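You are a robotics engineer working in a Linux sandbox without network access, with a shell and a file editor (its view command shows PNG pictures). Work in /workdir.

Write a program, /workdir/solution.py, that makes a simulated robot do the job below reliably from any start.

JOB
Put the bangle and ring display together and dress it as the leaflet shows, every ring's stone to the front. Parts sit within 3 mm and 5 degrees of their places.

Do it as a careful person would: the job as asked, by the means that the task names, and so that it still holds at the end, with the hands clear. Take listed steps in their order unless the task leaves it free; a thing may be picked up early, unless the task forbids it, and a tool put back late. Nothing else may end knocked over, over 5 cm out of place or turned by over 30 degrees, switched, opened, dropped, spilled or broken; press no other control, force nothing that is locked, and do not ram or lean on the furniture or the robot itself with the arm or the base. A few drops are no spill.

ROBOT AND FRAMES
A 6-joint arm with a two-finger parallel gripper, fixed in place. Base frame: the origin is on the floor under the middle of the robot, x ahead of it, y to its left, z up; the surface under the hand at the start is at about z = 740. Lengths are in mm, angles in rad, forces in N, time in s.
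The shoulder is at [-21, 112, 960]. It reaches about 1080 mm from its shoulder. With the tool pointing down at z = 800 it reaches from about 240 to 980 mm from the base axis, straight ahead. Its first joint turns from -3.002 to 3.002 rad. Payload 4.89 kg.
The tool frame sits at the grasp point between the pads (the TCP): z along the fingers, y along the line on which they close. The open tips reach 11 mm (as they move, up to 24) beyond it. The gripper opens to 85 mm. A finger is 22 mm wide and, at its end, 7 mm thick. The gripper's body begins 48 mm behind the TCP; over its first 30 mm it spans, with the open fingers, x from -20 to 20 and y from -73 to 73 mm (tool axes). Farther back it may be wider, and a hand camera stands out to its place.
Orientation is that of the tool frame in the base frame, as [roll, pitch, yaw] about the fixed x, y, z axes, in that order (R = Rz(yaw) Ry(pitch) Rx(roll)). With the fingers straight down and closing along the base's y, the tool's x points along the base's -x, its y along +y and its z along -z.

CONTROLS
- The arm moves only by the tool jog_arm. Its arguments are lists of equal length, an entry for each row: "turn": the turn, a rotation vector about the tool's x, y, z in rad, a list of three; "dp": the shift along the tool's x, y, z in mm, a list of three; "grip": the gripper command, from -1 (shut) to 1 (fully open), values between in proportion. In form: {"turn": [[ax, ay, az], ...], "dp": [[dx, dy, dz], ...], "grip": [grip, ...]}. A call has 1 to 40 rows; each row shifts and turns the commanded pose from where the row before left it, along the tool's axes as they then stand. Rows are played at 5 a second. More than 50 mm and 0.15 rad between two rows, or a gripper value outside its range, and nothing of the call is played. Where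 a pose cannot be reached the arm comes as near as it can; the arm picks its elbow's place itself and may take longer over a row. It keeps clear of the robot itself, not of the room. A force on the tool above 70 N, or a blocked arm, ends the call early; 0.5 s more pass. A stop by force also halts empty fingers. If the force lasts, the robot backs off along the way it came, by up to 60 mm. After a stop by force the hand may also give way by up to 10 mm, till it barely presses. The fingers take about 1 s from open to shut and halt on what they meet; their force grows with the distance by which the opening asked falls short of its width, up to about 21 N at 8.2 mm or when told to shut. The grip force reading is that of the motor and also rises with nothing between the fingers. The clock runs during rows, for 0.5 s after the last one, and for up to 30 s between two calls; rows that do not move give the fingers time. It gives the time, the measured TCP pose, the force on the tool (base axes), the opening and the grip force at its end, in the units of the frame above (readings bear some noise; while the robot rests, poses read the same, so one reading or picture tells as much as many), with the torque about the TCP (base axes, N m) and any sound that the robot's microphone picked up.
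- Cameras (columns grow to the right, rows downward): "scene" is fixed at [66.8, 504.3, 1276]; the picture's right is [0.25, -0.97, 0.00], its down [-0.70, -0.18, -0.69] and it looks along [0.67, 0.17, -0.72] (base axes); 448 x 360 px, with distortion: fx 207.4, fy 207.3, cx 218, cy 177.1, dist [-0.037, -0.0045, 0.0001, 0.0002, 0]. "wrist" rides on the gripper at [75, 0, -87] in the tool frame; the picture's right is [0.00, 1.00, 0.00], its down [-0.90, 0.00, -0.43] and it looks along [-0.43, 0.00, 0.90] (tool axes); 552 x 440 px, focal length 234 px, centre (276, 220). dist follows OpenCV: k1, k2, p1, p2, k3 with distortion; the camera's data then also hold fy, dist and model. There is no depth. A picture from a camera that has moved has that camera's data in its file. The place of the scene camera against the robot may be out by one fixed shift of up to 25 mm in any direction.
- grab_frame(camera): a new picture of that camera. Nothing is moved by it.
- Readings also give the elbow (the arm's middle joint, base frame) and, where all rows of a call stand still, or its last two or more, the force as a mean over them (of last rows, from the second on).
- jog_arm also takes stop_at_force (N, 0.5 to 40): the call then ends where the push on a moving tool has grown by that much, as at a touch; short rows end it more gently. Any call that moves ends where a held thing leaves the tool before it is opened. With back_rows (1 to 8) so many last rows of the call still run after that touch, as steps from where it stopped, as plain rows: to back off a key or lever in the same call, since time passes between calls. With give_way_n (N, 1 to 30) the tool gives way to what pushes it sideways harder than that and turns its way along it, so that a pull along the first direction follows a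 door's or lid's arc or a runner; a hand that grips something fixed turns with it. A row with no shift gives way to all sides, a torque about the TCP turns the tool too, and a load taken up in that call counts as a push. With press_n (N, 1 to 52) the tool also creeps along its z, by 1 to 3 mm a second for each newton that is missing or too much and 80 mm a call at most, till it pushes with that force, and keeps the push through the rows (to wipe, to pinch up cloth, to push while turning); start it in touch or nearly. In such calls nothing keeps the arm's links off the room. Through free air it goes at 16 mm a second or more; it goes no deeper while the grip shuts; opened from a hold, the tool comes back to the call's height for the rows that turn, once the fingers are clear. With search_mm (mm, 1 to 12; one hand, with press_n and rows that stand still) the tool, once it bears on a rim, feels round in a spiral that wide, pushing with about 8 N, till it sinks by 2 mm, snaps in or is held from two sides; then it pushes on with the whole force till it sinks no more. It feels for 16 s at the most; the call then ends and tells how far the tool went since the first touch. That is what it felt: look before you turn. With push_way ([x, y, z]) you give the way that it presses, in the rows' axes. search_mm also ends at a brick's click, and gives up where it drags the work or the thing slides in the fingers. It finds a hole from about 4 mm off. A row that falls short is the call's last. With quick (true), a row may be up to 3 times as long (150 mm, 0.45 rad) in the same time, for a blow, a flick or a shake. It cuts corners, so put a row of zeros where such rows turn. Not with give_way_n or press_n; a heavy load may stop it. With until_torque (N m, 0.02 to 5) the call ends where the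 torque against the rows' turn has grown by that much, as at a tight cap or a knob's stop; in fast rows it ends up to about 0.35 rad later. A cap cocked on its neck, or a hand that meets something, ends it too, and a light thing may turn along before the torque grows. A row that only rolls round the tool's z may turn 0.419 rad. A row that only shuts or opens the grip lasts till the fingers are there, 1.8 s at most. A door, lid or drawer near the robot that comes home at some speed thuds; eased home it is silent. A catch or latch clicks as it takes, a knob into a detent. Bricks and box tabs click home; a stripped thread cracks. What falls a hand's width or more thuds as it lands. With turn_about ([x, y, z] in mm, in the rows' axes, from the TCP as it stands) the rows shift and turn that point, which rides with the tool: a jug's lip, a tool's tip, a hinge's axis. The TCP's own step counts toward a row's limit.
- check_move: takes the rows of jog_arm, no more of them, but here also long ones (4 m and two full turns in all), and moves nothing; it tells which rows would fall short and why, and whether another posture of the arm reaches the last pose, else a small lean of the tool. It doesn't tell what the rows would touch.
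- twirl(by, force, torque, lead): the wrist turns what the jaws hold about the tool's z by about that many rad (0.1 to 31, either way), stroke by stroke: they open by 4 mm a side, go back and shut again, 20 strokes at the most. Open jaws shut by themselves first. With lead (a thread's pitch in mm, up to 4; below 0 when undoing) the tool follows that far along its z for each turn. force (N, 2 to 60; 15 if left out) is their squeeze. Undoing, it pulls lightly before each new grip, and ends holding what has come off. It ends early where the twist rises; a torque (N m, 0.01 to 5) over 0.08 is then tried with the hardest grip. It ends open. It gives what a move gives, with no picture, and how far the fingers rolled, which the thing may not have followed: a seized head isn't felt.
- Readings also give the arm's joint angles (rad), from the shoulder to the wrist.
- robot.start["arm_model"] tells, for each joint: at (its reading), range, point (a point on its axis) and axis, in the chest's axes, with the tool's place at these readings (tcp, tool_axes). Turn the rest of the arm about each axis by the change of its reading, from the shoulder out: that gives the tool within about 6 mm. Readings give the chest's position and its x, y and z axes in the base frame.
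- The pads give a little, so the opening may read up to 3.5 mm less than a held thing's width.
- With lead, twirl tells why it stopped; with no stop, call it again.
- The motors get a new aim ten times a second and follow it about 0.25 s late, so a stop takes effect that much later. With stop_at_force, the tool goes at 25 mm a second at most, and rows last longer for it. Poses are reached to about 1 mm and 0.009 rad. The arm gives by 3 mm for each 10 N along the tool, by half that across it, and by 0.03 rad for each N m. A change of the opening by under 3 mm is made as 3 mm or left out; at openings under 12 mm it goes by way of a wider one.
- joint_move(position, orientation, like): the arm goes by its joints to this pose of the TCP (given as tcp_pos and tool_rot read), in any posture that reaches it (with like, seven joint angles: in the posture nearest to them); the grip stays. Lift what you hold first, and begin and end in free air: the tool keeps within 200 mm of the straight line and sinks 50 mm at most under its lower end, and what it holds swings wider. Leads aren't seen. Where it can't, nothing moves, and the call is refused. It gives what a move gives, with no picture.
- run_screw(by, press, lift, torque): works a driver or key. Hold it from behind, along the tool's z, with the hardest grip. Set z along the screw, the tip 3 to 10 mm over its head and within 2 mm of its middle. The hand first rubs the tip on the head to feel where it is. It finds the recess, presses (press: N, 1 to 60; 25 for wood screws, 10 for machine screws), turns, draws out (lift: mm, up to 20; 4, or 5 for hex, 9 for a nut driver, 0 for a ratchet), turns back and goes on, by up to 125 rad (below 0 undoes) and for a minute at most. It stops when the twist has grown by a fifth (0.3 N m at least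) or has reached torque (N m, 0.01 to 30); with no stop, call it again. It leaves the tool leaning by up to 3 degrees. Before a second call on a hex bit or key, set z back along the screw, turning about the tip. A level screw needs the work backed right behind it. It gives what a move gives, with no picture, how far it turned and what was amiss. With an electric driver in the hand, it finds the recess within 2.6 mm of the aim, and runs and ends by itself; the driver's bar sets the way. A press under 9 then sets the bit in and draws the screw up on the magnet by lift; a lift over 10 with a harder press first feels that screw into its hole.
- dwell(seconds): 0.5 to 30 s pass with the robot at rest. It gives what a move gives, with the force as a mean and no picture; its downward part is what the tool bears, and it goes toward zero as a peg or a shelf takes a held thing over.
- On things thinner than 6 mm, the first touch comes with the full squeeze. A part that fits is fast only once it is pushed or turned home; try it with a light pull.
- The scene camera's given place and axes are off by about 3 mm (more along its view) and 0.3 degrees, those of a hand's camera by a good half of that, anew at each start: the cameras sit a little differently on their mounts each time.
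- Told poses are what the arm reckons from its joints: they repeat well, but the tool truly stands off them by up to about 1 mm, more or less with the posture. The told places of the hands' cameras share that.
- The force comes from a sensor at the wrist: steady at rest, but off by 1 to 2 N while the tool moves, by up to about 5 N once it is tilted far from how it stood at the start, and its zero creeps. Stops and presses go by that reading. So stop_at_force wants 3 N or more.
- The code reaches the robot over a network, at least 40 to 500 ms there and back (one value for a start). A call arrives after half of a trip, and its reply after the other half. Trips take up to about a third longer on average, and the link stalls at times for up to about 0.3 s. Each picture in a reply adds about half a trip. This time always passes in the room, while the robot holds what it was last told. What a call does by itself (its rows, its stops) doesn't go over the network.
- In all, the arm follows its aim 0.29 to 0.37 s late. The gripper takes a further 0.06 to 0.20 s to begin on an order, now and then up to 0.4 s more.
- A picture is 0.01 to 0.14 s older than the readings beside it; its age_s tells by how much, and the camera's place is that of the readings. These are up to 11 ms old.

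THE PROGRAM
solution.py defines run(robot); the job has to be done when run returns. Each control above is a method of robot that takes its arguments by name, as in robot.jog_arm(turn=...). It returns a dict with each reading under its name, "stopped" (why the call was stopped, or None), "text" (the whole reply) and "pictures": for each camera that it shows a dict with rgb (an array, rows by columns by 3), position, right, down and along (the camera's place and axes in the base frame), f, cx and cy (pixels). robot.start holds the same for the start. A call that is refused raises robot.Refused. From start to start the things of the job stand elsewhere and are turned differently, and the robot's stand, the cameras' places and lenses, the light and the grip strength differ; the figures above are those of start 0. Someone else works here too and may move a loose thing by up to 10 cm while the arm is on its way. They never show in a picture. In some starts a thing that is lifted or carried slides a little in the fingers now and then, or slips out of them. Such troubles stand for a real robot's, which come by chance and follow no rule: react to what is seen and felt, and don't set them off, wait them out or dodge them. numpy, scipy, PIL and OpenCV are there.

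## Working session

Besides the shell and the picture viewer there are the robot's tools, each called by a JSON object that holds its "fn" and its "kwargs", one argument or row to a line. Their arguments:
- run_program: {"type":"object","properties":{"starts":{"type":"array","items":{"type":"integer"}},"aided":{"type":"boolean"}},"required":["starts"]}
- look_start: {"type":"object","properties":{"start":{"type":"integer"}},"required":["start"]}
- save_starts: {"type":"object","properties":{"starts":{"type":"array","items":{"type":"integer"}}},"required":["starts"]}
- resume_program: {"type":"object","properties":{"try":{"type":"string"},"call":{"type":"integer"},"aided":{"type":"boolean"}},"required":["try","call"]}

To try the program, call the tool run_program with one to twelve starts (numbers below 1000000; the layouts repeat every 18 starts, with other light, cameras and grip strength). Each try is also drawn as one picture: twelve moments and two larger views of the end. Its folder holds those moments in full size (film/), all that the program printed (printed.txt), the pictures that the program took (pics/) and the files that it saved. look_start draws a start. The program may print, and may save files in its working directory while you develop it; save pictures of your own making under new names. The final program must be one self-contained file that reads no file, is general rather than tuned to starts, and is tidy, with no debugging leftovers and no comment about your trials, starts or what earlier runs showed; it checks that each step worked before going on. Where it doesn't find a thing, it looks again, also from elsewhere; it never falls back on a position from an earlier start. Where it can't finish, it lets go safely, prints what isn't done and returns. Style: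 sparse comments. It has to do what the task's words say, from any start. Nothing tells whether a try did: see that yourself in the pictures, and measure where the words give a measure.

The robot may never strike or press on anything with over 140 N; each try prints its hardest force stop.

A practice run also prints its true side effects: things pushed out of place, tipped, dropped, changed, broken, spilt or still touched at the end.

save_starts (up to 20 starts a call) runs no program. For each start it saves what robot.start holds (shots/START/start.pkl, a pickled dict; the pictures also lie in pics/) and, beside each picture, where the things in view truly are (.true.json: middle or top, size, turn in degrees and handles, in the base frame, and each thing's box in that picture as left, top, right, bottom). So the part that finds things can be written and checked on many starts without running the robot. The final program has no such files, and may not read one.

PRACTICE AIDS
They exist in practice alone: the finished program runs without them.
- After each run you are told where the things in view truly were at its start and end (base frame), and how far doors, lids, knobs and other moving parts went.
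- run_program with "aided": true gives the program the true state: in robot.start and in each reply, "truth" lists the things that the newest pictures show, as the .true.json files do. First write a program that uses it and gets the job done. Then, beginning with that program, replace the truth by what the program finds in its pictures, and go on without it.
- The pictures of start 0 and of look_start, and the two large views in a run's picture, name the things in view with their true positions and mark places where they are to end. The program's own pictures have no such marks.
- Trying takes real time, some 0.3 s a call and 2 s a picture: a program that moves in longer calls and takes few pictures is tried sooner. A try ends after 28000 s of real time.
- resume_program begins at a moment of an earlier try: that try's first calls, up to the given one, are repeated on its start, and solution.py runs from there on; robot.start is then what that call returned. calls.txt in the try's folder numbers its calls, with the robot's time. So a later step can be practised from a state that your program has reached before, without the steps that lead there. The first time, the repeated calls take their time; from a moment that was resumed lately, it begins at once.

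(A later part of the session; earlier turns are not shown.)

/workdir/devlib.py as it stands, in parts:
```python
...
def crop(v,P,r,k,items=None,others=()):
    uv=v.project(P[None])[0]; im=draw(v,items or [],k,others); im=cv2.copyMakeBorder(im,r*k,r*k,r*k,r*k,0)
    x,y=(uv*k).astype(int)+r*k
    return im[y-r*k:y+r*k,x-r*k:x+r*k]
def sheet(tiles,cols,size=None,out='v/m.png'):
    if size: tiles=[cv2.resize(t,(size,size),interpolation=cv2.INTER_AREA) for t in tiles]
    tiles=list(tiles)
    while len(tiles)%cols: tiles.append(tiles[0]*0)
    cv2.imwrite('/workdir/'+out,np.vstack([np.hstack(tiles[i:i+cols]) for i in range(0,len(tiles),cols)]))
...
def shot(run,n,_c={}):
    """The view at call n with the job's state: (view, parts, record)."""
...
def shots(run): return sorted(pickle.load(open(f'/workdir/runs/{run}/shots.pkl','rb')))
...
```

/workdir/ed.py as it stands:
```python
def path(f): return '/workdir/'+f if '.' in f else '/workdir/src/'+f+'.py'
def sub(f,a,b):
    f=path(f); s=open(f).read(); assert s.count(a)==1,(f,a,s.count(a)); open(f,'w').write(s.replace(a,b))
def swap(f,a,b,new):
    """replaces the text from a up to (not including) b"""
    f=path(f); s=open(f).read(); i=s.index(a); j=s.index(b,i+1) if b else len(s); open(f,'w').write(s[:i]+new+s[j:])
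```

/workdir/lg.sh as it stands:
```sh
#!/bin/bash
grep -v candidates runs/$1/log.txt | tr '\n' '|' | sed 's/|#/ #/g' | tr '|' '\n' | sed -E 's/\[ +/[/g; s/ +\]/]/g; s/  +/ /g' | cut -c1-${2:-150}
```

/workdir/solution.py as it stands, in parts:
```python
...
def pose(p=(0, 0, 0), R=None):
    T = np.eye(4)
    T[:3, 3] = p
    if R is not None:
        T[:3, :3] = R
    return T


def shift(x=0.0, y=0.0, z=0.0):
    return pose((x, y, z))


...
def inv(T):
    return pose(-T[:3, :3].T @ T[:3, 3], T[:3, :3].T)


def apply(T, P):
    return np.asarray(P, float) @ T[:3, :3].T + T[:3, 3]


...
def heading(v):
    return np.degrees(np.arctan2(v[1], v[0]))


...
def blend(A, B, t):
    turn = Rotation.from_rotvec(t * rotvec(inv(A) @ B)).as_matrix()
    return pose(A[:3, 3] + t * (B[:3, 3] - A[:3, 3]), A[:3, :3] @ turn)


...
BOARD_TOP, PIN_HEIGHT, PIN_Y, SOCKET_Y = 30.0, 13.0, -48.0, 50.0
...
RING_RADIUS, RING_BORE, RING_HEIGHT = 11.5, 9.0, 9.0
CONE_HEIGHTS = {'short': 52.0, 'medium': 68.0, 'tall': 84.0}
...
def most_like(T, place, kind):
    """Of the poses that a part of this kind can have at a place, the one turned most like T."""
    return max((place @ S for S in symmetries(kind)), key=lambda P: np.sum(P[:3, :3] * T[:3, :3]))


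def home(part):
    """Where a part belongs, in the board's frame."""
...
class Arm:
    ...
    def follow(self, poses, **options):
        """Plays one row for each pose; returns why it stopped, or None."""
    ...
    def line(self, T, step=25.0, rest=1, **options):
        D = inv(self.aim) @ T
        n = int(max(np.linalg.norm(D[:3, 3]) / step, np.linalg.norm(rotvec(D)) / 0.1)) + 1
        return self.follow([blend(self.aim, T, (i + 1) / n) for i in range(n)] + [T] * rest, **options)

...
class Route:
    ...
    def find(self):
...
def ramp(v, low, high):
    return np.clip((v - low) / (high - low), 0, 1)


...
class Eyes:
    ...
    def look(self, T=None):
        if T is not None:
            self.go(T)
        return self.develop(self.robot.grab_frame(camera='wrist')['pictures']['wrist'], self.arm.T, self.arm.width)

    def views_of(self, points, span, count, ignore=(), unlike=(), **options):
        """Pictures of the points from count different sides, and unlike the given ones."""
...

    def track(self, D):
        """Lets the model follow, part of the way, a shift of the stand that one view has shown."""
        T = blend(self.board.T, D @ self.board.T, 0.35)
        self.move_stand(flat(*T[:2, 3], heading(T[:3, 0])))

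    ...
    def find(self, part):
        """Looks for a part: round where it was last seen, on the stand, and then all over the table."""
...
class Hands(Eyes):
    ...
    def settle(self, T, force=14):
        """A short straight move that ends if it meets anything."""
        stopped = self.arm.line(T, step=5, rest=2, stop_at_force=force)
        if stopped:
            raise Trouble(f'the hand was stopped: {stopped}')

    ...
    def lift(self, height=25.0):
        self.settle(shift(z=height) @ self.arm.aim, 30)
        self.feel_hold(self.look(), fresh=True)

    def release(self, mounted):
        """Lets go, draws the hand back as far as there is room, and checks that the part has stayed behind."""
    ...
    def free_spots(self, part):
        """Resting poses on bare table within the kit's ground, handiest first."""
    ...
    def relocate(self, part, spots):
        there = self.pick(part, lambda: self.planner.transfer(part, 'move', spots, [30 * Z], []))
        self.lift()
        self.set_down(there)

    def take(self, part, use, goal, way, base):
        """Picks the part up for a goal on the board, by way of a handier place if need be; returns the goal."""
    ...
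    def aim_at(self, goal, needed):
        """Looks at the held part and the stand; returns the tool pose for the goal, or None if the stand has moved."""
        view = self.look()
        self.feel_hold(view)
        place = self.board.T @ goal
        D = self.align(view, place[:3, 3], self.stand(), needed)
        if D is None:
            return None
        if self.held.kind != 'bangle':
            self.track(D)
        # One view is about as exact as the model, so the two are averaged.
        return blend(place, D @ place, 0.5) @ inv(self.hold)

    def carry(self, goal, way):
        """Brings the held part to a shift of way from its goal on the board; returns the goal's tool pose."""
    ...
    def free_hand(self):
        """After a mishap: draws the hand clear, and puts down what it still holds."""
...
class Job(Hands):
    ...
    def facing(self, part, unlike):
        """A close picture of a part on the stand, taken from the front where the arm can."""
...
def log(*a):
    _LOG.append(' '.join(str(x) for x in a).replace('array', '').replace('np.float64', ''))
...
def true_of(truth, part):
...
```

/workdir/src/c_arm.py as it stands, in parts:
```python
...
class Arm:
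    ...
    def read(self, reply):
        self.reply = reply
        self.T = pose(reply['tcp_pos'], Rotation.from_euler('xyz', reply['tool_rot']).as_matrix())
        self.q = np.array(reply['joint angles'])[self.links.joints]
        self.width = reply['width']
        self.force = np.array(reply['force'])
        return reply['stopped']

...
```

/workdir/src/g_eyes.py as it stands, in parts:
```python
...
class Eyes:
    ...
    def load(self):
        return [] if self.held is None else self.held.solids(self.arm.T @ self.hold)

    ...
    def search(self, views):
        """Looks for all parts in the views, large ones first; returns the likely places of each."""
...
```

```bash
cd /workdir && sed -n 60,100p devlib.py
```

```text
    cv2.imwrite('/workdir/'+out,np.vstack([np.hstack(tiles[i:i+cols]) for i in range(0,len(tiles),cols)]))
import pickle
def shot(run,n,_c={}):
    """The view at call n with the job's state: (view, parts, record)."""
    if run not in _c: _c[run]=pickle.load(open(f'/workdir/runs/{run}/shots.pkl','rb'))
    r=_c[run][n]; p=load(sorted(glob.glob(f'/workdir/runs/{run}/pics/*_wrist.png'),key=lambda f:int(os.path.basename(f).split('_')[0]))[1+sorted(_c[run]).index(n)])
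    last=_c[run][max(_c[run])]
    v=View(p,last['grey'],r['tool'],r['width']); v.camera=v.told@last['fix']
    parts=[Part(k) for k in ('leaflet','board','post','bar')]+[Part('bangle',c) for s in BANGLE_STEPS for c in s]+[Part('cone',s,pin=i) for i,s in enumerate(CONE_ROW)]+[Part('ring',c,pin=i) for i,c in enumerate(RING_ROW)]
    for q,(T,m) in zip(parts,r['parts']): q.T,q.mounted=T,m
    if r['held'] is not None: parts[r['held']].T=r['tool']@r['hold']
    return v,parts,r
def shots(run): return sorted(pickle.load(open(f'/workdir/runs/{run}/shots.pkl','rb')))
def overlay(run,n,k=2,only=None):
    v,ps,r=shot(run,n); ps=[p for p in ps[1:] if p.T is not None]
    im=cv2.resize(v.rgb[:,:,::-1].astype(np.uint8),None,fx=k,fy=k,interpolation=cv2.INTER_CUBIC)
    for p in ps:
        C=inv(v.camera)@p.T
        for s,P,N in outline(v,p.shape,C,[x for q in ps if q is not p for x in q.solids()]):
            uv=v.pixels(apply(C,P)); o,w=edges(v,s.colour,uv,N,2)
            for q,oo,ww in zip(uv,o,w): cv2.circle(im,tuple(np.round((q+.5)*k-.5).astype(int).tolist()),1,(0,255,0) if ww>.4 and abs(oo)<1.2 else (0,0,255),-1 if k>2 else 0)
    cv2.putText(im,str(n),(5,20),0,.7,(0,255,255),2)
    return im
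def grid(ims,cols,w=None,out='v/m.png'):
    if w: ims=[cv2.resize(i,(w,int(i.shape[0]*w/i.shape[1])),interpolation=cv2.INTER_AREA) for i in ims]
    sheet(ims,cols,None,out)
class _Fake:
    Refused=ValueError
    def __init__(s,n): s.start=start(n%18)
def job_at(run,n):
    """A Job with the state at picture n (no robot)."""
    v,parts,r=shot(run,n); k=int(run.split('start')[1]); J=Job(_Fake(k))
    for p,q in zip(J.room.parts,parts): p.T,p.mounted=q.T,q.mounted
    J.room.ground=r['ground']; J.room.walls=r.get('walls') or pickle.load(open('walls.pkl','rb')).get(k%18,[]); J.front=r.get('front',shift(-900)@spin(Z,180)); J.fix=r['fix']; J.grey=r['grey']
    J.arm.T=J.arm.aim=r['tool']; J.arm.q=J.arm.links.inverse(r['tool'],0); J.arm.width=r['width']
    if r['held'] is not None:
        J.held=J.room.parts[r['held']]; J.held.T=None; J.hold=r['hold']; J.grasp=Grasp.__new__(Grasp); J.grasp.__dict__.update(r['grasp'])
    return J,v,r
```

```bash
cd /workdir && cat > t_tmp.py <<'E'
from devlib import *
run='022_start3'; t=[]
for n in (423,426,431,433):
    v,ps,r=shot(run,n); p=[q for q in ps if str(q)=='purple ring'][0]
    t.append(crop(v,p.T[:3,3],45,5))
for n in shots(run):
    if n>470:
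        v,ps,r=shot(run,n); p=[q for q in ps if str(q)=='purple ring'][0]
        d=np.linalg.norm(p.T[:3,3]-v.camera[:3,3])
        if d<170: t.append(crop(v,p.T[:3,3],45,5))
sheet([x for x in t if x.shape==t[0].shape][:8],4,360)
E
python t_tmp.py
```

```text
(no output)
```

View /workdir/v/m.png

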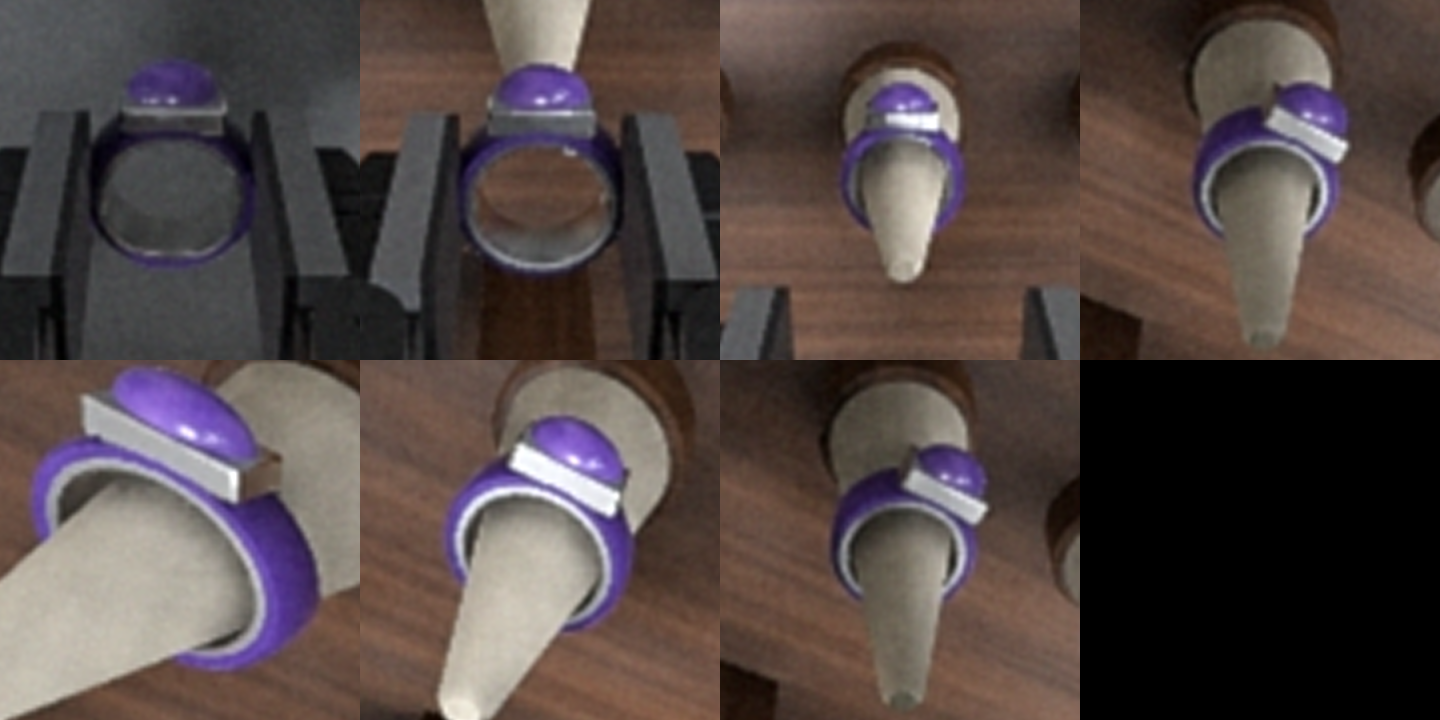

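```bash
cd /workdir && cat > e10.py <<'E'
from ed import *
sub('h_hands','''        if self.held.kind != 'bangle':
            self.track(D)
        # One view is about as exact as the model, so the two are averaged.
        return blend(place, D @ place, 0.5) @ inv(self.hold)
''','''        # One view is about as exact as the model, so the two are averaged unless they clearly differ.
        trust = 0.5 + 0.4 * ramp(np.linalg.norm((D @ place - place)[:2, 3]), 1.5, 3.5)
        if self.held.kind != 'bangle':
            self.track(D, 0.7 * trust)
        return blend(place, D @ place, trust) @ inv(self.hold)
''')
sub('g_eyes','''    def track(self, D):
        """Lets the model follow, part of the way, a shift of the stand that one view has shown."""
        T = blend(self.board.T, D @ self.board.T, 0.35)
''','''    def track(self, D, share):
        """Lets the model follow, by this share, a shift of the stand that one view has shown."""
        T = blend(self.board.T, D @ self.board.T, share)
''')
E
PYTHONPATH=. python e10.py && grep -n "track(" src/*.py
cat > x_seat.py <<'E'
def experiment(J):
    arm, part = J.arm, J.rings['purple']
    cone = J.cones[part.pin]
    lead = BOARD_TOP + CONE_HEIGHTS[cone.variant] + RING_HEIGHT / 2 - home(part)[2, 3]
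    way = (lead + 8) * Z
    B = J.board.T[:3, :3]
    goal = home(part)
    def tilt():
        p = part.T
        if p is None: part.T = arm.T @ J.hold
        t = true_of(J.robot.truth, part); part.T = p
        return t and t['tilt']
    out = []
    for off in OFFS:
        for variant in VARIANTS:
            try:
                if J.held is None:
                    J.relocate(part, J.free_spots(part)[:6])
                    goal = J.take(part, 'fit', home(part), way, [cone]); J.lift(25)
                T = J.carry(goal, way); t0 = tilt()
                T = pose(B @ (*off, 0)) @ T
                J.settle(shift(z=lead + 5) @ T); F0 = arm.force
                note = ''
                if variant == 0:
                    arm.line(shift(z=-6) @ T, step=3, stop_at_force=6)
                elif variant == 1:
                    arm.line(shift(z=9) @ T, step=4, stop_at_force=4)
                    arm.line(shift(z=-3) @ T, step=0.8, stop_at_force=3)
                elif variant == 2:
                    arm.line(shift(z=4) @ T, step=3, stop_at_force=3)
                elif variant == 3:
                    arm.line(shift(z=12) @ T, step=4, stop_at_force=4)
                    arm.line(shift(z=-1) @ T, step=1, give_way_n=1.5)
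                elif variant == 4:
                    arm.line(shift(z=10) @ T, step=4, stop_at_force=4)
                    arm.follow([arm.aim] * 3); F0 = arm.force
                    for z in (7, 5, 3, 1.5, 0, -1.5):
                        arm.line(shift(z=z) @ T, step=1, rest=3)
                        F = B.T @ (arm.force - F0); note += str(F.round(1))
                        T = pose(B @ (F * (1, 1, 0)) * 0.2) @ T
                        if F[2] > 3: break
                e, F = B.T @ (arm.T - T)[:3, 3], B.T @ (arm.force - F0)
                J.look(); t1 = tilt()
                J.release(True); t2 = tilt(); n = J.robot.n
                v = J.facing(part, [])
                sq = heading(J.board.T[:3, 1])
                v += J.views_of(apply(part.T, part.skin), 150, 1, (part,), v, yaws=[sq + s * d for s in (1, -1) for d in (90, 105, 120)], tilts=(-20, -30, 55, -10, 45, 0))
                log('TRIAL', variant, off, 'tilt', t0, t1, t2, 'e', e.round(1), 'F', F.round(1), n, J.robot.n, note)
                part.T = J.board.T @ most_like(inv(J.board.T) @ part.T, home(part), 'ring')
            except (Trouble, J.robot.Refused) as why:
                log('TRIAL', variant, off, 'trouble', why)
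                J.free_hand()
                if part.T is None: J.find(part)
E
python mkresume.py 022_start3 426 'experiment(J)' && cat x_seat.py >> solution.py && echo "OFFS=[(0,0),(0,1.2),(0,-1.2),(1.2,0)]; VARIANTS=(0,1,2,3,4)" >> solution.py && python -c "import solution" && grep -n "^426\|^ *426" runs/022_start3/calls.txt | cut -c1-100
```

```text
src/g_eyes.py:164:    def track(self, D, share):
src/h_hands.py:223:            self.track(D, 0.7 * trust)
426:426 947.3 s grab_frame
```

{"fn": "resume_program", "kwargs": {
  "try": "022_start3",
  "call": 426,
  "aided": true
}}

```text
start 3: the program ran to its end; ended at 1227 s after 127 calls; force stops 0; side effects: none; picture: runs/023_start3/film.png
truly, at the start (base frame, mm): display board middle [423.0, 440.0, 761.0], turned -45.0 degrees; square post middle [249.0, 699.0, 754.0], turned 30.0 degrees; bangle bar middle [534.0, 633.0, 763.0], turned -84.0 degrees; jade bangle middle [686.0, 375.0, 747.0], turned -54.0 degrees; gilt bangle middle [693.0, 212.0, 747.0], turned -62.0 degrees; carnelian bangle middle [762.0, 295.0, 747.0], turned -43.0 degrees; lapis bangle middle [614.0, 282.0, 747.0], turned -57.0 degrees; short ring cone middle [336.0, 256.0, 766.0], turned 74.0 degrees; orange enamel ring middle [702.0, 103.0, 744.0], turned -4.0 degrees; medium ring cone middle [398.0, 814.0, 774.0], turned 97.0 degrees; blue enamel ring middle [397.0, 205.0, 744.0], turned -99.0 degrees; tall ring cone middle [71.0, 627.0, 782.0], turned 111.0 degrees; purple enamel ring middle [608.0, 507.0, 744.0], turned 138.0 degrees; medium ring cone middle [266.0, 558.0, 774.0], turned -28.0 degrees; green enamel ring middle [509.0, 209.0, 744.0], turned -63.0 degrees; short ring cone middle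 [191.0, 490.0, 766.0], turned 104.0 degrees
truly, at the end (base frame, mm): display board middle [421.0, 440.0, 761.0], turned -44.0 degrees; square post middle [456.0, 476.0, 830.0], turned 136.0 degrees; bangle bar middle [456.0, 476.0, 913.0], turned -44.0 degrees; jade bangle middle [387.0, 542.0, 903.0], turned 46.0 degrees; gilt bangle middle [416.0, 514.0, 903.0], turned -134.0 degrees; carnelian bangle middle [496.0, 438.0, 902.0], turned -134.0 degrees; lapis bangle middle [527.0, 408.0, 903.0], turned 45.0 degrees; short ring cone middle [308.0, 484.0, 796.0], turned 134.0 degrees; orange enamel ring middle [305.0, 481.0, 804.0], turned -44.0 degrees; medium ring cone middle [428.0, 366.0, 804.0], turned 52.0 degrees; tall ring cone middle [388.0, 406.0, 812.0], turned -11.0 degrees; purple enamel ring middle [282.0, 559.0, 751.0], turned 146.0 degrees; medium ring cone middle [348.0, 445.0, 804.0], turned 179.0 degrees; green enamel ring middle [509.0, 209.0, 744.0], turned -63.0 degrees; short ring cone middle [468.0, 328.0, 796.0], turned -57.0 degrees; pink enamel ring middle [539.0, 140.0, 744.0], turned -5.0 degrees
```

```bash
cd /workdir && cat runs/023_start3/printed.txt | tail -12; grep -a "TRIAL" runs/023_start3/log.txt; ./lg.sh 023_start3 150 | tail -50
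```

```text
TRIAL 0 (0, 0) tilt 2 2 5 e [ 0.2 -0.1  1.1] F [-0.2  0.6  0.3] 434 438 
TRIAL 1 (0, 0) tilt 0 0 2 e [0.3 0.1 0.9] F [ 0.1 -0.1 -0.2] 473 477 
TRIAL 2 (0, 0) tilt 2 2 2 e [0.1 0.5 3.6] F [ 0.4 -0.7 -0.2] 511 515 
TRIAL 3 (0, 0) trouble the arm was stopped: stopped in row 14: the held thing left the tool; the commanded pose is now the measured one
TRIAL 4 (0, 0) trouble no grasp suits the purple ring
TRIAL 0 (0, 1.2) trouble no grasp suits the purple ring
TRIAL 1 (0, 1.2) trouble no grasp suits the purple ring
TRIAL 2 (0, 1.2) trouble no grasp suits the purple ring
TRIAL 3 (0, 1.2) trouble no grasp suits the purple ring
TRIAL 4 (0, 1.2) trouble no grasp suits the purple ring
TRIAL 0 (0, -1.2) trouble no grasp suits the purple ring
TRIAL 1 (0, -1.2) trouble no grasp suits the purple ring
TRIAL 2 (0, -1.2) trouble no grasp suits the purple ring
TRIAL 3 (0, -1.2) trouble no grasp suits the purple ring
TRIAL 4 (0, -1.2) trouble no grasp suits the purple ring
TRIAL 0 (1.2, 0) trouble no grasp suits the purple ring
TRIAL 1 (1.2, 0) trouble no grasp suits the purple ring
TRIAL 2 (1.2, 0) trouble no grasp suits the purple ring
TRIAL 3 (1.2, 0) trouble no grasp suits the purple ring
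TRIAL 4 (1.2, 0) trouble no grasp suits the purple ring
TRIAL 2 (0, 0) tilt 2 2 2 e [0.1 0.5 3.6] F [0.4 -0.7 -0.2] 511 515 
pick purple ring 23.4 tilt 0 0 #518
 sight purple ring 0.79 [-0.61 -0.51 -0.01] [0. 0.03 2.59] #520
 sight purple ring 0.78 [0.25 0.04 -0.] [0.02 0.03 0.67]
 at [0.08 0.62 0.26] [0.3 0.2 1.5]
 shut 23.1 26.3 [0.3 0.3 1.5] #525
 hold purple ring w 23.1 0 [0.83 0.81] [0.08 -0.46 0.05] [0. -0. 1.6]
 HELD purple ring [0.12 0.71 -0.03] [0.21 0.53 -0.17] 1 #527
 hold purple ring w 23.1 0 [0.74 0.69] [0.81 -0.96 0.51] [0.01 -0. 3.15]
 HELD purple ring [-0.44 0.28 0.07] [-0.36 0.1 -0.08] 1 #531
 released 0.06 0.71
pick purple ring 23.4 tilt 0 0 #534
 sight purple ring 0.78 [-0.87 0.01 0.] [0. 0. 1.09] #536
 sight purple ring 0.79 [0.13 -0.01 0.] [0. 0. 0.15]
 at [0.05 0.16 -0.33] [-0.1 -0.1 0.8]
 shut 23.1 26.1 [-0.4 0.1 1.3] #541
 hold purple ring w 23.1 0 [0.75 0.73] [-0.13 -0.76 -0.08] [0.01 -0. 3.82]
 HELD purple ring [-0.62 0.96 -0.06] [-0.67 0.71 0.32] 0
 REPLY 542 time_s: 1175.2 
 tcp_pos: [303.9, 528.5, 962.1] 
 tool_rot: [3.135, 0.002, 3.021] 
 force: [-0.1, 0.5, 0.6] 
 torque: [-0.07, 0.0, 0.0] 
 width: 0.0 
 grip_force: 21.3 
 joint angles: [0.906, 0.262, 0.0, 1.749, 2.018, 1.569, 1.025] 
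 elbow: [121.9, 91.3, 1370.0] 
 joints allow 
TRIAL 3 (0, 0) trouble the arm was stopped: stopped in row 14: the held thing left the tool; the commanded pose is now the measured one #546
 released 0.1 0.09
FIND purple ring [304. 528.04 941.14] #548 #550 #552
 sight purple ring 0.76 [0.22 0.39 0.] [41.03 62.78 -0.49]
TRIAL 4 (0, 0) trouble no grasp suits the purple ring
TRIAL 0 (0, 1.2) trouble no grasp suits the purple ring
TRIAL 1 (0, 1.2) trouble no grasp suits the purple ring
TRIAL 2 (0, 1.2) trouble no grasp suits the purple ring
TRIAL 3 (0, 1.2) trouble no grasp suits the purple ring
TRIAL 4 (0, 1.2) trouble no grasp suits the purple ring
TRIAL 0 (0, -1.2) trouble no grasp suits the purple ring
TRIAL 1 (0, -1.2) trouble no grasp suits the purple ring
TRIAL 2 (0, -1.2) trouble no grasp suits the purple ring
TRIAL 3 (0, -1.2) trouble no grasp suits the purple ring
TRIAL 4 (0, -1.2) trouble no grasp suits the purple ring
TRIAL 0 (1.2, 0) trouble no grasp suits the purple ring
TRIAL 1 (1.2, 0) trouble no grasp suits the purple ring
TRIAL 2 (1.2, 0) trouble no grasp suits the purple ring
TRIAL 3 (1.2, 0) trouble no grasp suits the purple ring
TRIAL 4 (1.2, 0) trouble no grasp suits the purple ring
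FINAL board [0.59 1.02] pop(0.2 0.2 0.0 y0 t0) bab(0.2 0.2 0.0 y0 t0) gib(-1.0 -0.2 0.5 y0 t90) reb(1.3 0.7 -0.5 y0 t90) grb(1.7 -0.2 0.5 y0 t90) blb(
cpu 48
```

```bash
cd /workdir && cat src/e_find.py | sed -n 1,110p; python - <<'E'
import pickle
S=pickle.load(open('runs/023_start3/shots.pkl','rb'))
for n in sorted(S)[-4:]:
    for t in S[n]['truth']:
        if 'purple' in t['name']: print(n,t)
E
cat > t_tmp.py <<'E'
from devlib import *
run='023_start3'; t=[]
for n in shots(run)[-3:]:
    v,ps,r=shot(run,n)
    t.append(crop(v,np.array([282,559,751.]),40,6))
sheet(t,3,400)
E
python t_tmp.py
```

```text
# ---------------------------------------------------------------- finding things

def resting(kind, variant, upset=False):
    """The ways a part can lie on a level top, each with the range of yaws to try."""
    if not upset:
        return [{'board': (np.eye(4), 180), 'post': (shift(z=14) @ spin(X, 90), 180), 'bar': (shift(z=23), 180),
                 'bangle': (shift(z=7.5), 0), 'cone': (np.eye(4), 0), 'ring': (shift(z=4.5), 360)}[kind]]
    if kind == 'cone':
        droop = np.degrees(np.arctan2(CONE_RADIUS - CONE_HIGH, CONE_HEIGHTS[variant] - CONE_FOOT))
        lying = shift(z=CONE_RADIUS) @ spin(X, 90) @ shift(z=-CONE_FOOT / 2)
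        return [(lying, 360), (shift(0, -8, 0) @ spin(X, droop) @ shift(0, 8, 0) @ lying, 360)]
    if kind == 'bangle':
        return [(shift(z=BANGLE_RADIUS) @ spin(X, 90), 180)]
    if kind == 'ring':
        return [(shift(z=RING_RADIUS) @ spin(X, 90) @ spin(Z, 50), 360)]
    return []


class Chart:
    """Colour evidence from several views, on grids over the level top round centre; the x of each bound points off it."""

    def __init__(self, views, centre, half, cell, hidden=(), bounds=()):
        self.views, self.centre, self.cell = views, centre, cell
        steps = np.arange(-half, half + 1, cell)
        self.xy = np.stack(np.meshgrid(centre[0] + steps, centre[1] + steps), -1)
        self.weights = [v.nearness() * v.open * (1 - v.cover(hidden, 2)) for v in views]
        self.layers, self.outside = {}, np.zeros(self.xy.shape[:2], bool)
        for B in bounds:
            self.outside |= (self.xy - B[:2, 3]) @ B[:2, 0] > 0

    def layer(self, colour, z):
        if (colour, z) not in self.layers:
            plane = np.array([[self.cell, 0, self.xy[0, 0, 0]], [0, self.cell, self.xy[0, 0, 1]], [0, 0, z], [0, 0, 1]])
            total = np.zeros(self.xy.shape)
            for view, weight in zip(self.views, self.weights):
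                sure = view.colour(colour) * (1 - view.colour('wood') if self.centre[2] > TABLE + 15 else 1)
                total += cv2.warpPerspective(cv2.merge([sure * weight, weight]), view.K @ inv(view.camera)[:3] @ plane,
                                             self.xy.shape[:2], flags=cv2.INTER_LINEAR | cv2.WARP_INVERSE_MAP)
            self.layers[colour, z] = total[..., 0] / (total[..., 1] + 0.05)
        return self.layers[colour, z]

    def bare(self, solids):
        """The distance of each cell from all but bare table and these solids."""
        cells = np.concatenate([self.xy, np.full(self.xy.shape[:2] + (1,), TABLE + 10)], 2)
        under = distance(solids, cells.reshape(-1, 3)).reshape(cells.shape[:2]) < 30
        empty = (((self.layer('bare', TABLE) > 0.6) | under) & ~self.outside).astype(np.uint8)
        return cv2.distanceTransform(empty, cv2.DIST_L2, 3) * self.cell

    def cells(self, points):
        return (points[:, :2] - self.xy[0, 0]) / self.cell

    def spots(self, solids, rest, yaws, count):
        """Likely poses of a shape that lies like rest, best first, each with its score."""
        points = apply(rest, skin(solids, 6))
        radius = np.linalg.norm(points[:, :2], axis=1).max()
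        steps = np.arange(-int((radius + 16) / self.cell), int((radius + 16) / self.cell) + 1) * self.cell
        grid = np.stack(np.meshgrid(steps, steps), -1).reshape(-1, 2)
        colours = {s.colour.split()[0] for s in solids if s.colour} - {'silver'}
        slices = []
        for colour in colours:
            own = placed([s for s in solids if s.colour and s.colour.startswith(colour)], rest)
            heights = np.concatenate([apply(T, s.corners)[:, 2] for s, T in own])
            shares = (0.75,) if np.ptp(heights) < 33 else (0.2, 0.5, 0.75)
            for share in shares:
                z = round(heights.min() + share * np.ptp(heights))
                d = distance(own, np.c_[grid, np.full(len(grid), z)]).reshape(len(steps), -1)
                inside, halo = ramp(-d, -self.cell * 0.7, 0), (d > 4.5) & (d < 14)
                if inside.any():
                    slices.append((self.layer(colour, z), (inside / inside.sum() - halo / halo.sum()).astype(np.float32),
                                   1 / len(shares) / len(colours)))
        angles = np.linspace(0, yaws, max(1, int(np.radians(yaws) * radius / 7)), endpoint=False)
        middle = (len(steps) // 2,) * 2
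        best, turn = np.full(self.xy.shape[:2], -1.0), np.zeros(self.xy.shape[:2])
        for yaw in angles:
            M = cv2.getRotationMatrix2D(middle, -yaw, 1)
            score = sum(w * cv2.filter2D(layer, -1, cv2.warpAffine(kernel, M, kernel.shape), borderType=cv2.BORDER_CONSTANT)
                        for layer, kernel, w in slices)
            turn[score > best] = yaw
            best = np.maximum(best, score)
        best[self.outside], found = -1, []
        for _ in range(count):
            i = np.unravel_index(best.argmax(), best.shape)
            if best[i] < 0.08:
                break
            found.append((float(best[i]), shift(*self.xy[i]) @ spin(Z, turn[i]) @ rest))
            best[np.linalg.norm(self.xy - self.xy[i], axis=2) < 22] = -1
        return found


def nearest_views(views, point, count=4):
    """The closest views that have the point in sight."""
    seeing = [v for v in views if sample(v.open, v.project(point[None]))[0] > 0.5]
    return sorted(seeing, key=lambda v: np.linalg.norm(v.camera[:3, 3] - point))[:count]


def find_leaflet(views):
    """Tries each long side of the printed white patch in each view as the leaflet's lower edge."""
    solids, trials, patches = shape('leaflet'), [], []
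    for view in views:
        printed = view.colour('print') * view.open
        white = ((view.colour('paper') * view.open > 0.5) & (cv2.dilate(printed, np.ones((15, 15))) > 0.7)).astype(np.uint8)
        count, labels = cv2.connectedComponents(cv2.morphologyEx(white, cv2.MORPH_CLOSE, np.ones((3, 3))))
        hulls = [cv2.convexHull(cv2.findNonZero((labels == i).astype(np.uint8)))
                 for i in np.argsort(np.bincount(labels.ravel())[1:])[-4:] + 1]
        hull = max(hulls, key=cv2.contourArea, default=None)
        if hull is None or cv2.contourArea(hull) < 1500:
            continue
        patches.append((view, cv2.fillConvexPoly(np.zeros_like(white), hull, 1)[::3, ::3] * view.open[::3, ::3]))
546 {'name': 'purple enamel ring', 'centre': [282.0, 559.0, 751.0], 'size': [23.0, 31.0, 9.0], 'yaw': 146.0, 'tilt': 90, 'foot_top_z': [734.0, 768.0]}
548 {'name': 'purple enamel ring', 'centre': [282.0, 559.0, 751.0], 'size': [23.0, 31.0, 9.0], 'yaw': 146.0, 'tilt': 90, 'foot_top_z': [734.0, 768.0]}
550 {'name': 'purple enamel ring', 'centre': [282.0, 559.0, 751.0], 'size': [23.0, 31.0, 9.0], 'yaw': 146.0, 'tilt': 90, 'foot_top_z': [734.0, 768.0]}
552 {'name': 'purple enamel ring', 'centre': [282.0, 559.0, 751.0], 'size': [23.0, 31.0, 9.0], 'yaw': 146.0, 'tilt': 90, 'foot_top_z': [734.0, 768.0]}
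```

View /workdir/v/m.png

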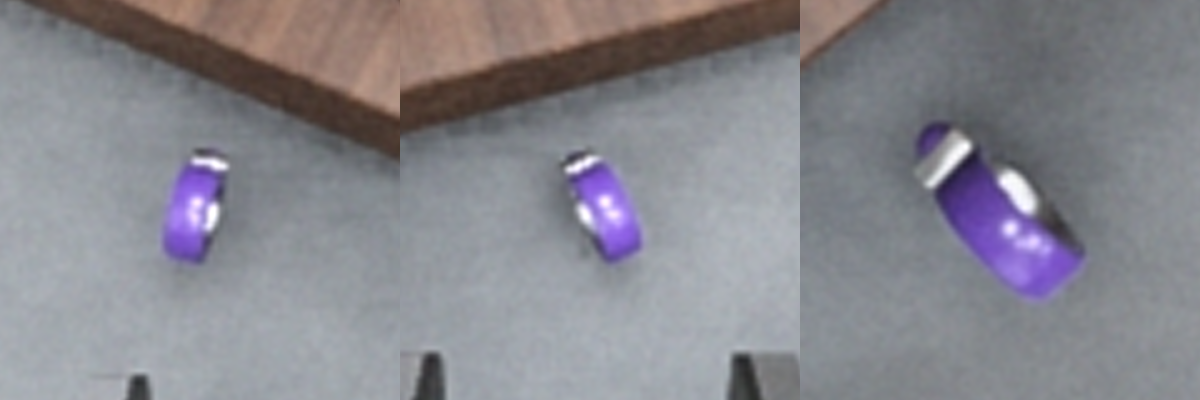

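```bash
cd /workdir && cat > t_slips.py <<'E'
import glob,re,pickle,numpy as np,sys
for d in sorted(glob.glob('runs/0[12]*')):
    try: L=open(d+'/log.txt').read().split('\n'); S=pickle.load(open(d+'/shots.pkl','rb'))
    except Exception: continue
    n=0;k=0
    for i,l in enumerate(L):
        if l.startswith('#'): n=int(l[1:])
        if l.startswith('pick'): pk=' '.join(l.split()[1:3]); k+=1; ns=None
        if l.startswith('  shut'): ns=[int(x[1:]) for x in L[i:i+6] if x.startswith('#')][:1]
        if 'left the tool' in l and l.startswith(('TROUBLE','TRIAL')) or 'not in the fingers' in l:
            rep=[x for x in L[i-3:i] if 'REPLY' in x]
            p=np.array(eval(re.search(r'tcp_pos: (\[.*?\])',rep[-1]).group(1))) if rep else None
            t=float(re.search(r'time_s: ([\d.]+)',rep[-1]).group(1)) if rep else 0
            r=S[ns[0]] if ns else None
            print(d[5:],'pick',k,pk,re.findall(r'row \d+',l),'h',None if p is None else round(p[2]-740),'dist',None if p is None or r is None else round(np.linalg.norm((p-r['tool'][:3,3])[:2])),'dt',None if r is None else round(t-r['time'],1), [x[:70] for x in L[i:i+14] if x.startswith(' sight')][:1])
E
python t_slips.py; grep -ah "^ hold" runs/02[0-3]*/log.txt | grep -av " w [0-9.]* 0 " | cut -c1-130
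```

```text
019_start4 pick 4 gilt bangle ['row 40'] h 243 dist None dt None [' sight gilt bangle 0.89 [0.14 0.22 0.  ] [ 0.  0. -0.]']
019_start4 pick 21 purple ring ['row 6'] h 50 dist None dt None [' sight purple ring 0.85 [-0.14 -0.82  0.  ] [ 0.  0. -0.]']
019_start5 pick 11 short cone ['row 5'] h 180 dist None dt None [' sight short cone 0.85 [-0.05  0.65  0.  ] [ 0.  0. -0.]']
020_start14 pick 7 red bangle ['row 7'] h 44 dist None dt None [' sight red bangle 0.67 [0.02 0.5  0.  ] [ 0.  0. -0.]']
020_start14 pick 21 orange ring ['row 10'] h 131 dist None dt None [' sight orange ring 0.78 [-0.89  0.81  5.61] [-1.9  -1.77  1.13]']
021_start16 pick 15 short cone ['row 5'] h 199 dist None dt None [' sight short cone -0.0 [0. 0. 0.] [0. 0. 0.]']
021_start17 pick 4 gilt bangle ['row 5'] h 179 dist None dt None [' sight gilt bangle 0.79 [-0.03 -0.65  0.  ] [ 0.  0. -0.]']
023_start3 pick 6 purple ring ['row 14'] h 222 dist 109 dt 4.0 [' sight purple ring 0.76 [0.22 0.39 0.  ] [41.03 62.78 -0.49]']
 hold green bangle w 75.7 1 [0.7 0.9] [-0.74 -0.28  2.14] [-0.    0.43  0.05]
 hold green bangle w 75.7 1 [0.55 0.81] [-1.16 -0.11  2.32] [0.   0.2  0.23]
 hold green bangle w 75.7 1 [0.59 0.79] [-1.43 -0.29  1.74] [-0.    0.24  0.32]
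 hold orange ring w 23.2 1 [0.47 0.75] [-0.13  0.29 -0.49] [ 0.01  3.35 -0.16]
 hold green bangle w 76.8 1 [0.43 0.67] [ 2.77  0.71 -3.24] [-0.45 -4.99 -0.41]
 hold green bangle w 76.8 1 [0.71 0.91] [-1.13  1.3   1.04] [-0.   -1.04 -0.34]
 hold orange ring w 23.2 1 [0.48 0.74] [-1.04 -0.19  1.86] [-0.    2.97  0.23]
 hold bar w 45.9 1 [0.78 0.98] [-1.17  1.1   0.42] [-0.   -0.36  0.  ]
 hold green bangle w 76.3 1 [0.53 0.79] [ 2.14  0.86 -1.98] [ 0.42 -4.77  0.39]
 hold red bangle w 76.5 1 [0.47 0.68] [ 2.65  0.06 -0.45] [-1.21 -4.5  -1.12]
 hold blue bangle w 76.5 1 [0.42 0.65] [ 3.18  0.62 -2.38] [-1.33 -3.68 -1.23]
 hold medium cone w 31.2 1 [0.44 0.78] [ 1.01  0.94 -3.46] [0.02 6.8  0.01]
 hold medium cone w 31.2 1 [0.45 0.91] [ 2.34  0.36 -2.76] [ 0.   11.38  0.01]
 hold medium cone w 31.2 2 [0.3  0.32 0.59] [-9.06  0.31  7.23] [0.24 9.06 0.01]
 hold red bangle w 76.0 1 [0.52 0.8 ] [ 3.06  0.3  -0.98] [ 0.66 -4.22  0.62]
 hold blue bangle w 75.1 1 [0.5  0.83] [ 2.15 -0.07 -1.98] [ 0.6  -4.6   0.56]
 hold green bangle w 76.3 1 [0.52 0.84] [ 2.67  0.71 -1.63] [ 0.05 -6.09  0.04]
 hold green bangle w 75.2 1 [0.54 0.77] [ 2.27  0.21 -0.97] [ 0.1  -5.68  0.09]
 hold bar w 46.0 1 [0.32 0.59 0.59] [-1.28 -0.18  1.84] [ 0.    0.38 -0.  ]
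 hold bar w 45.9 1 [0.49 0.97] [-2.37 -0.01  1.12] [ 0.   0.5 -0. ]
 hold red bangle w 74.1 1 [0.34 0.64] [ 4.28  0.5  -3.65] [-0.59 -6.22 -0.52]
 hold blue bangle w 76.5 1 [0.36 0.67] [ 4.9  -0.02 -3.08] [-0.42 -5.78 -0.38]
 hold medium cone w 30.2 1 [0.3  0.57 0.59] [-0.45 -0.25  3.55] [-0.01  1.83 -0.02]
 hold gilt bangle w 74.2 1 [0.53 0.77] [-1.26  0.29  2.54] [ 1.55 -3.94  1.73]
 hold bar w 46.0 1 [0.5 1. ] [-2.55  0.39  1.38] [-0.    0.14  0.  ]
 hold green bangle w 76.5 1 [0.51 0.72] [ 1.75  0.16 -0.44] [-0.11 -5.54 -0.1 ]
```

```bash
cd /workdir && sed -n 110,170p src/e_find.py
```

```text
        patches.append((view, cv2.fillConvexPoly(np.zeros_like(white), hull, 1)[::3, ::3] * view.open[::3, ::3]))
        corners = view.on_level(cv2.approxPolyDP(hull, 2.5, True)[:, 0], TABLE)
        for a, b in zip(corners, np.roll(corners, -1, 0)):
            if 60 < np.linalg.norm(b - a) < 460:
                along = unit(a - b)
                trials += [flat(*middle[:2], heading(along)) for middle in (a - 211 * along, b + 211 * along)]

    def overlap(T):
        faces = [(v.cover(placed(solids[:1], T))[::3, ::3] * v.open[::3, ::3], patch) for v, patch in patches]
        return np.mean([(face * patch).sum() / np.maximum(face, patch).sum() for face, patch in faces])

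    fits = [refine(solids, T, views, radii=(12, 9, 6, 4, 2)) for T in sorted(trials, key=overlap)[-3:]]
    best = max(fits, key=lambda T: overlap(T) + support(solids, T, views, slack=2.0)[0], default=None)
    return best if best is not None and min(overlap(best), support(solids, best, views, slack=2.0)[0]) > 0.45 else None


def steps_across(views, frame, value):
    """Distances along the frame's x, and the mean step of a picture value across the line on the table at each."""
    reach, along = np.meshgrid(np.arange(80, 950, 5.0), np.arange(-600, 601, 15.0))
    points, total, count = apply(frame, np.stack([reach, along, 0 * reach], -1)), 0, 15
    for view in views:
        uv = view.project(points)
        seen, level = sample(view.open, uv) > 0.99, sample(value(view), uv)
        seen = seen[:, 4:] & seen[:, :-4]
        total, count = total + ((level[:, 4:] - level[:, :-4]).clip(-0.3, 0.3) * seen).sum(0), count + seen.sum(0)
    return reach[0, 2:-2], total / count


def find_front(views, centre, robot):
    """A frame just inside the table's front edge, its x pointing off the table."""
    front = heading(robot - centre)
    for yaws, value in ((np.arange(-70, 71, 4), lambda v: -v.colour('bare')), (np.arange(-4, 4.1, 0.5), lambda v: v.strength)):
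        front = max(front + yaws, key=lambda yaw: steps_across(views, flat(*centre[:2], yaw), value)[1].max())
    reach, step = steps_across(views, flat(*centre[:2], front), lambda v: v.strength)
    log(' front', front, reach[step.argmax()], round(step.max(), 2))
    return flat(*centre[:2], front) @ shift(reach[step.argmax()] - 12 if step.max() > 0.1 else reach[-1])


def find_walls(views, things, centre, front, robot):
    """Frames just before the walls that the table stands against, each x pointing into its wall."""
    views, walls = [view.masking(things) for view in views], []
    corners = np.vstack([robot] + [apply(T, s.corners) for s, T in things])
    for turn in (90, 180, 270):
        frame = flat(*centre[:2], heading(front[:3, 0]) + turn)
        reach, step = steps_across(views, frame, lambda v: v.light)
        step *= reach > apply(inv(frame), corners)[:, 0].max() - 20
        log(' wall', turn, reach[step.argmax()], round(step.max(), 2))
        if step.max() > 0.11:
            walls.append(frame @ shift(reach[step.argmax()] - 25))
    return walls


def misfit(part, T, views):
    """A penalty for taking the cone at T to be of this size, if another size covers its cream better."""
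    if part.kind != 'cone':
        return 0.0
    fills = {size: sum(((v.colour('cream') - 0.35) * v.open * v.cover(placed(shape('cone', size)[1:], T))).sum() for v in views)
             for size in CONE_HEIGHTS}
    return min(3 * (1 - fills[part.variant] / max(*fills.values(), 1)), 0.6)
```

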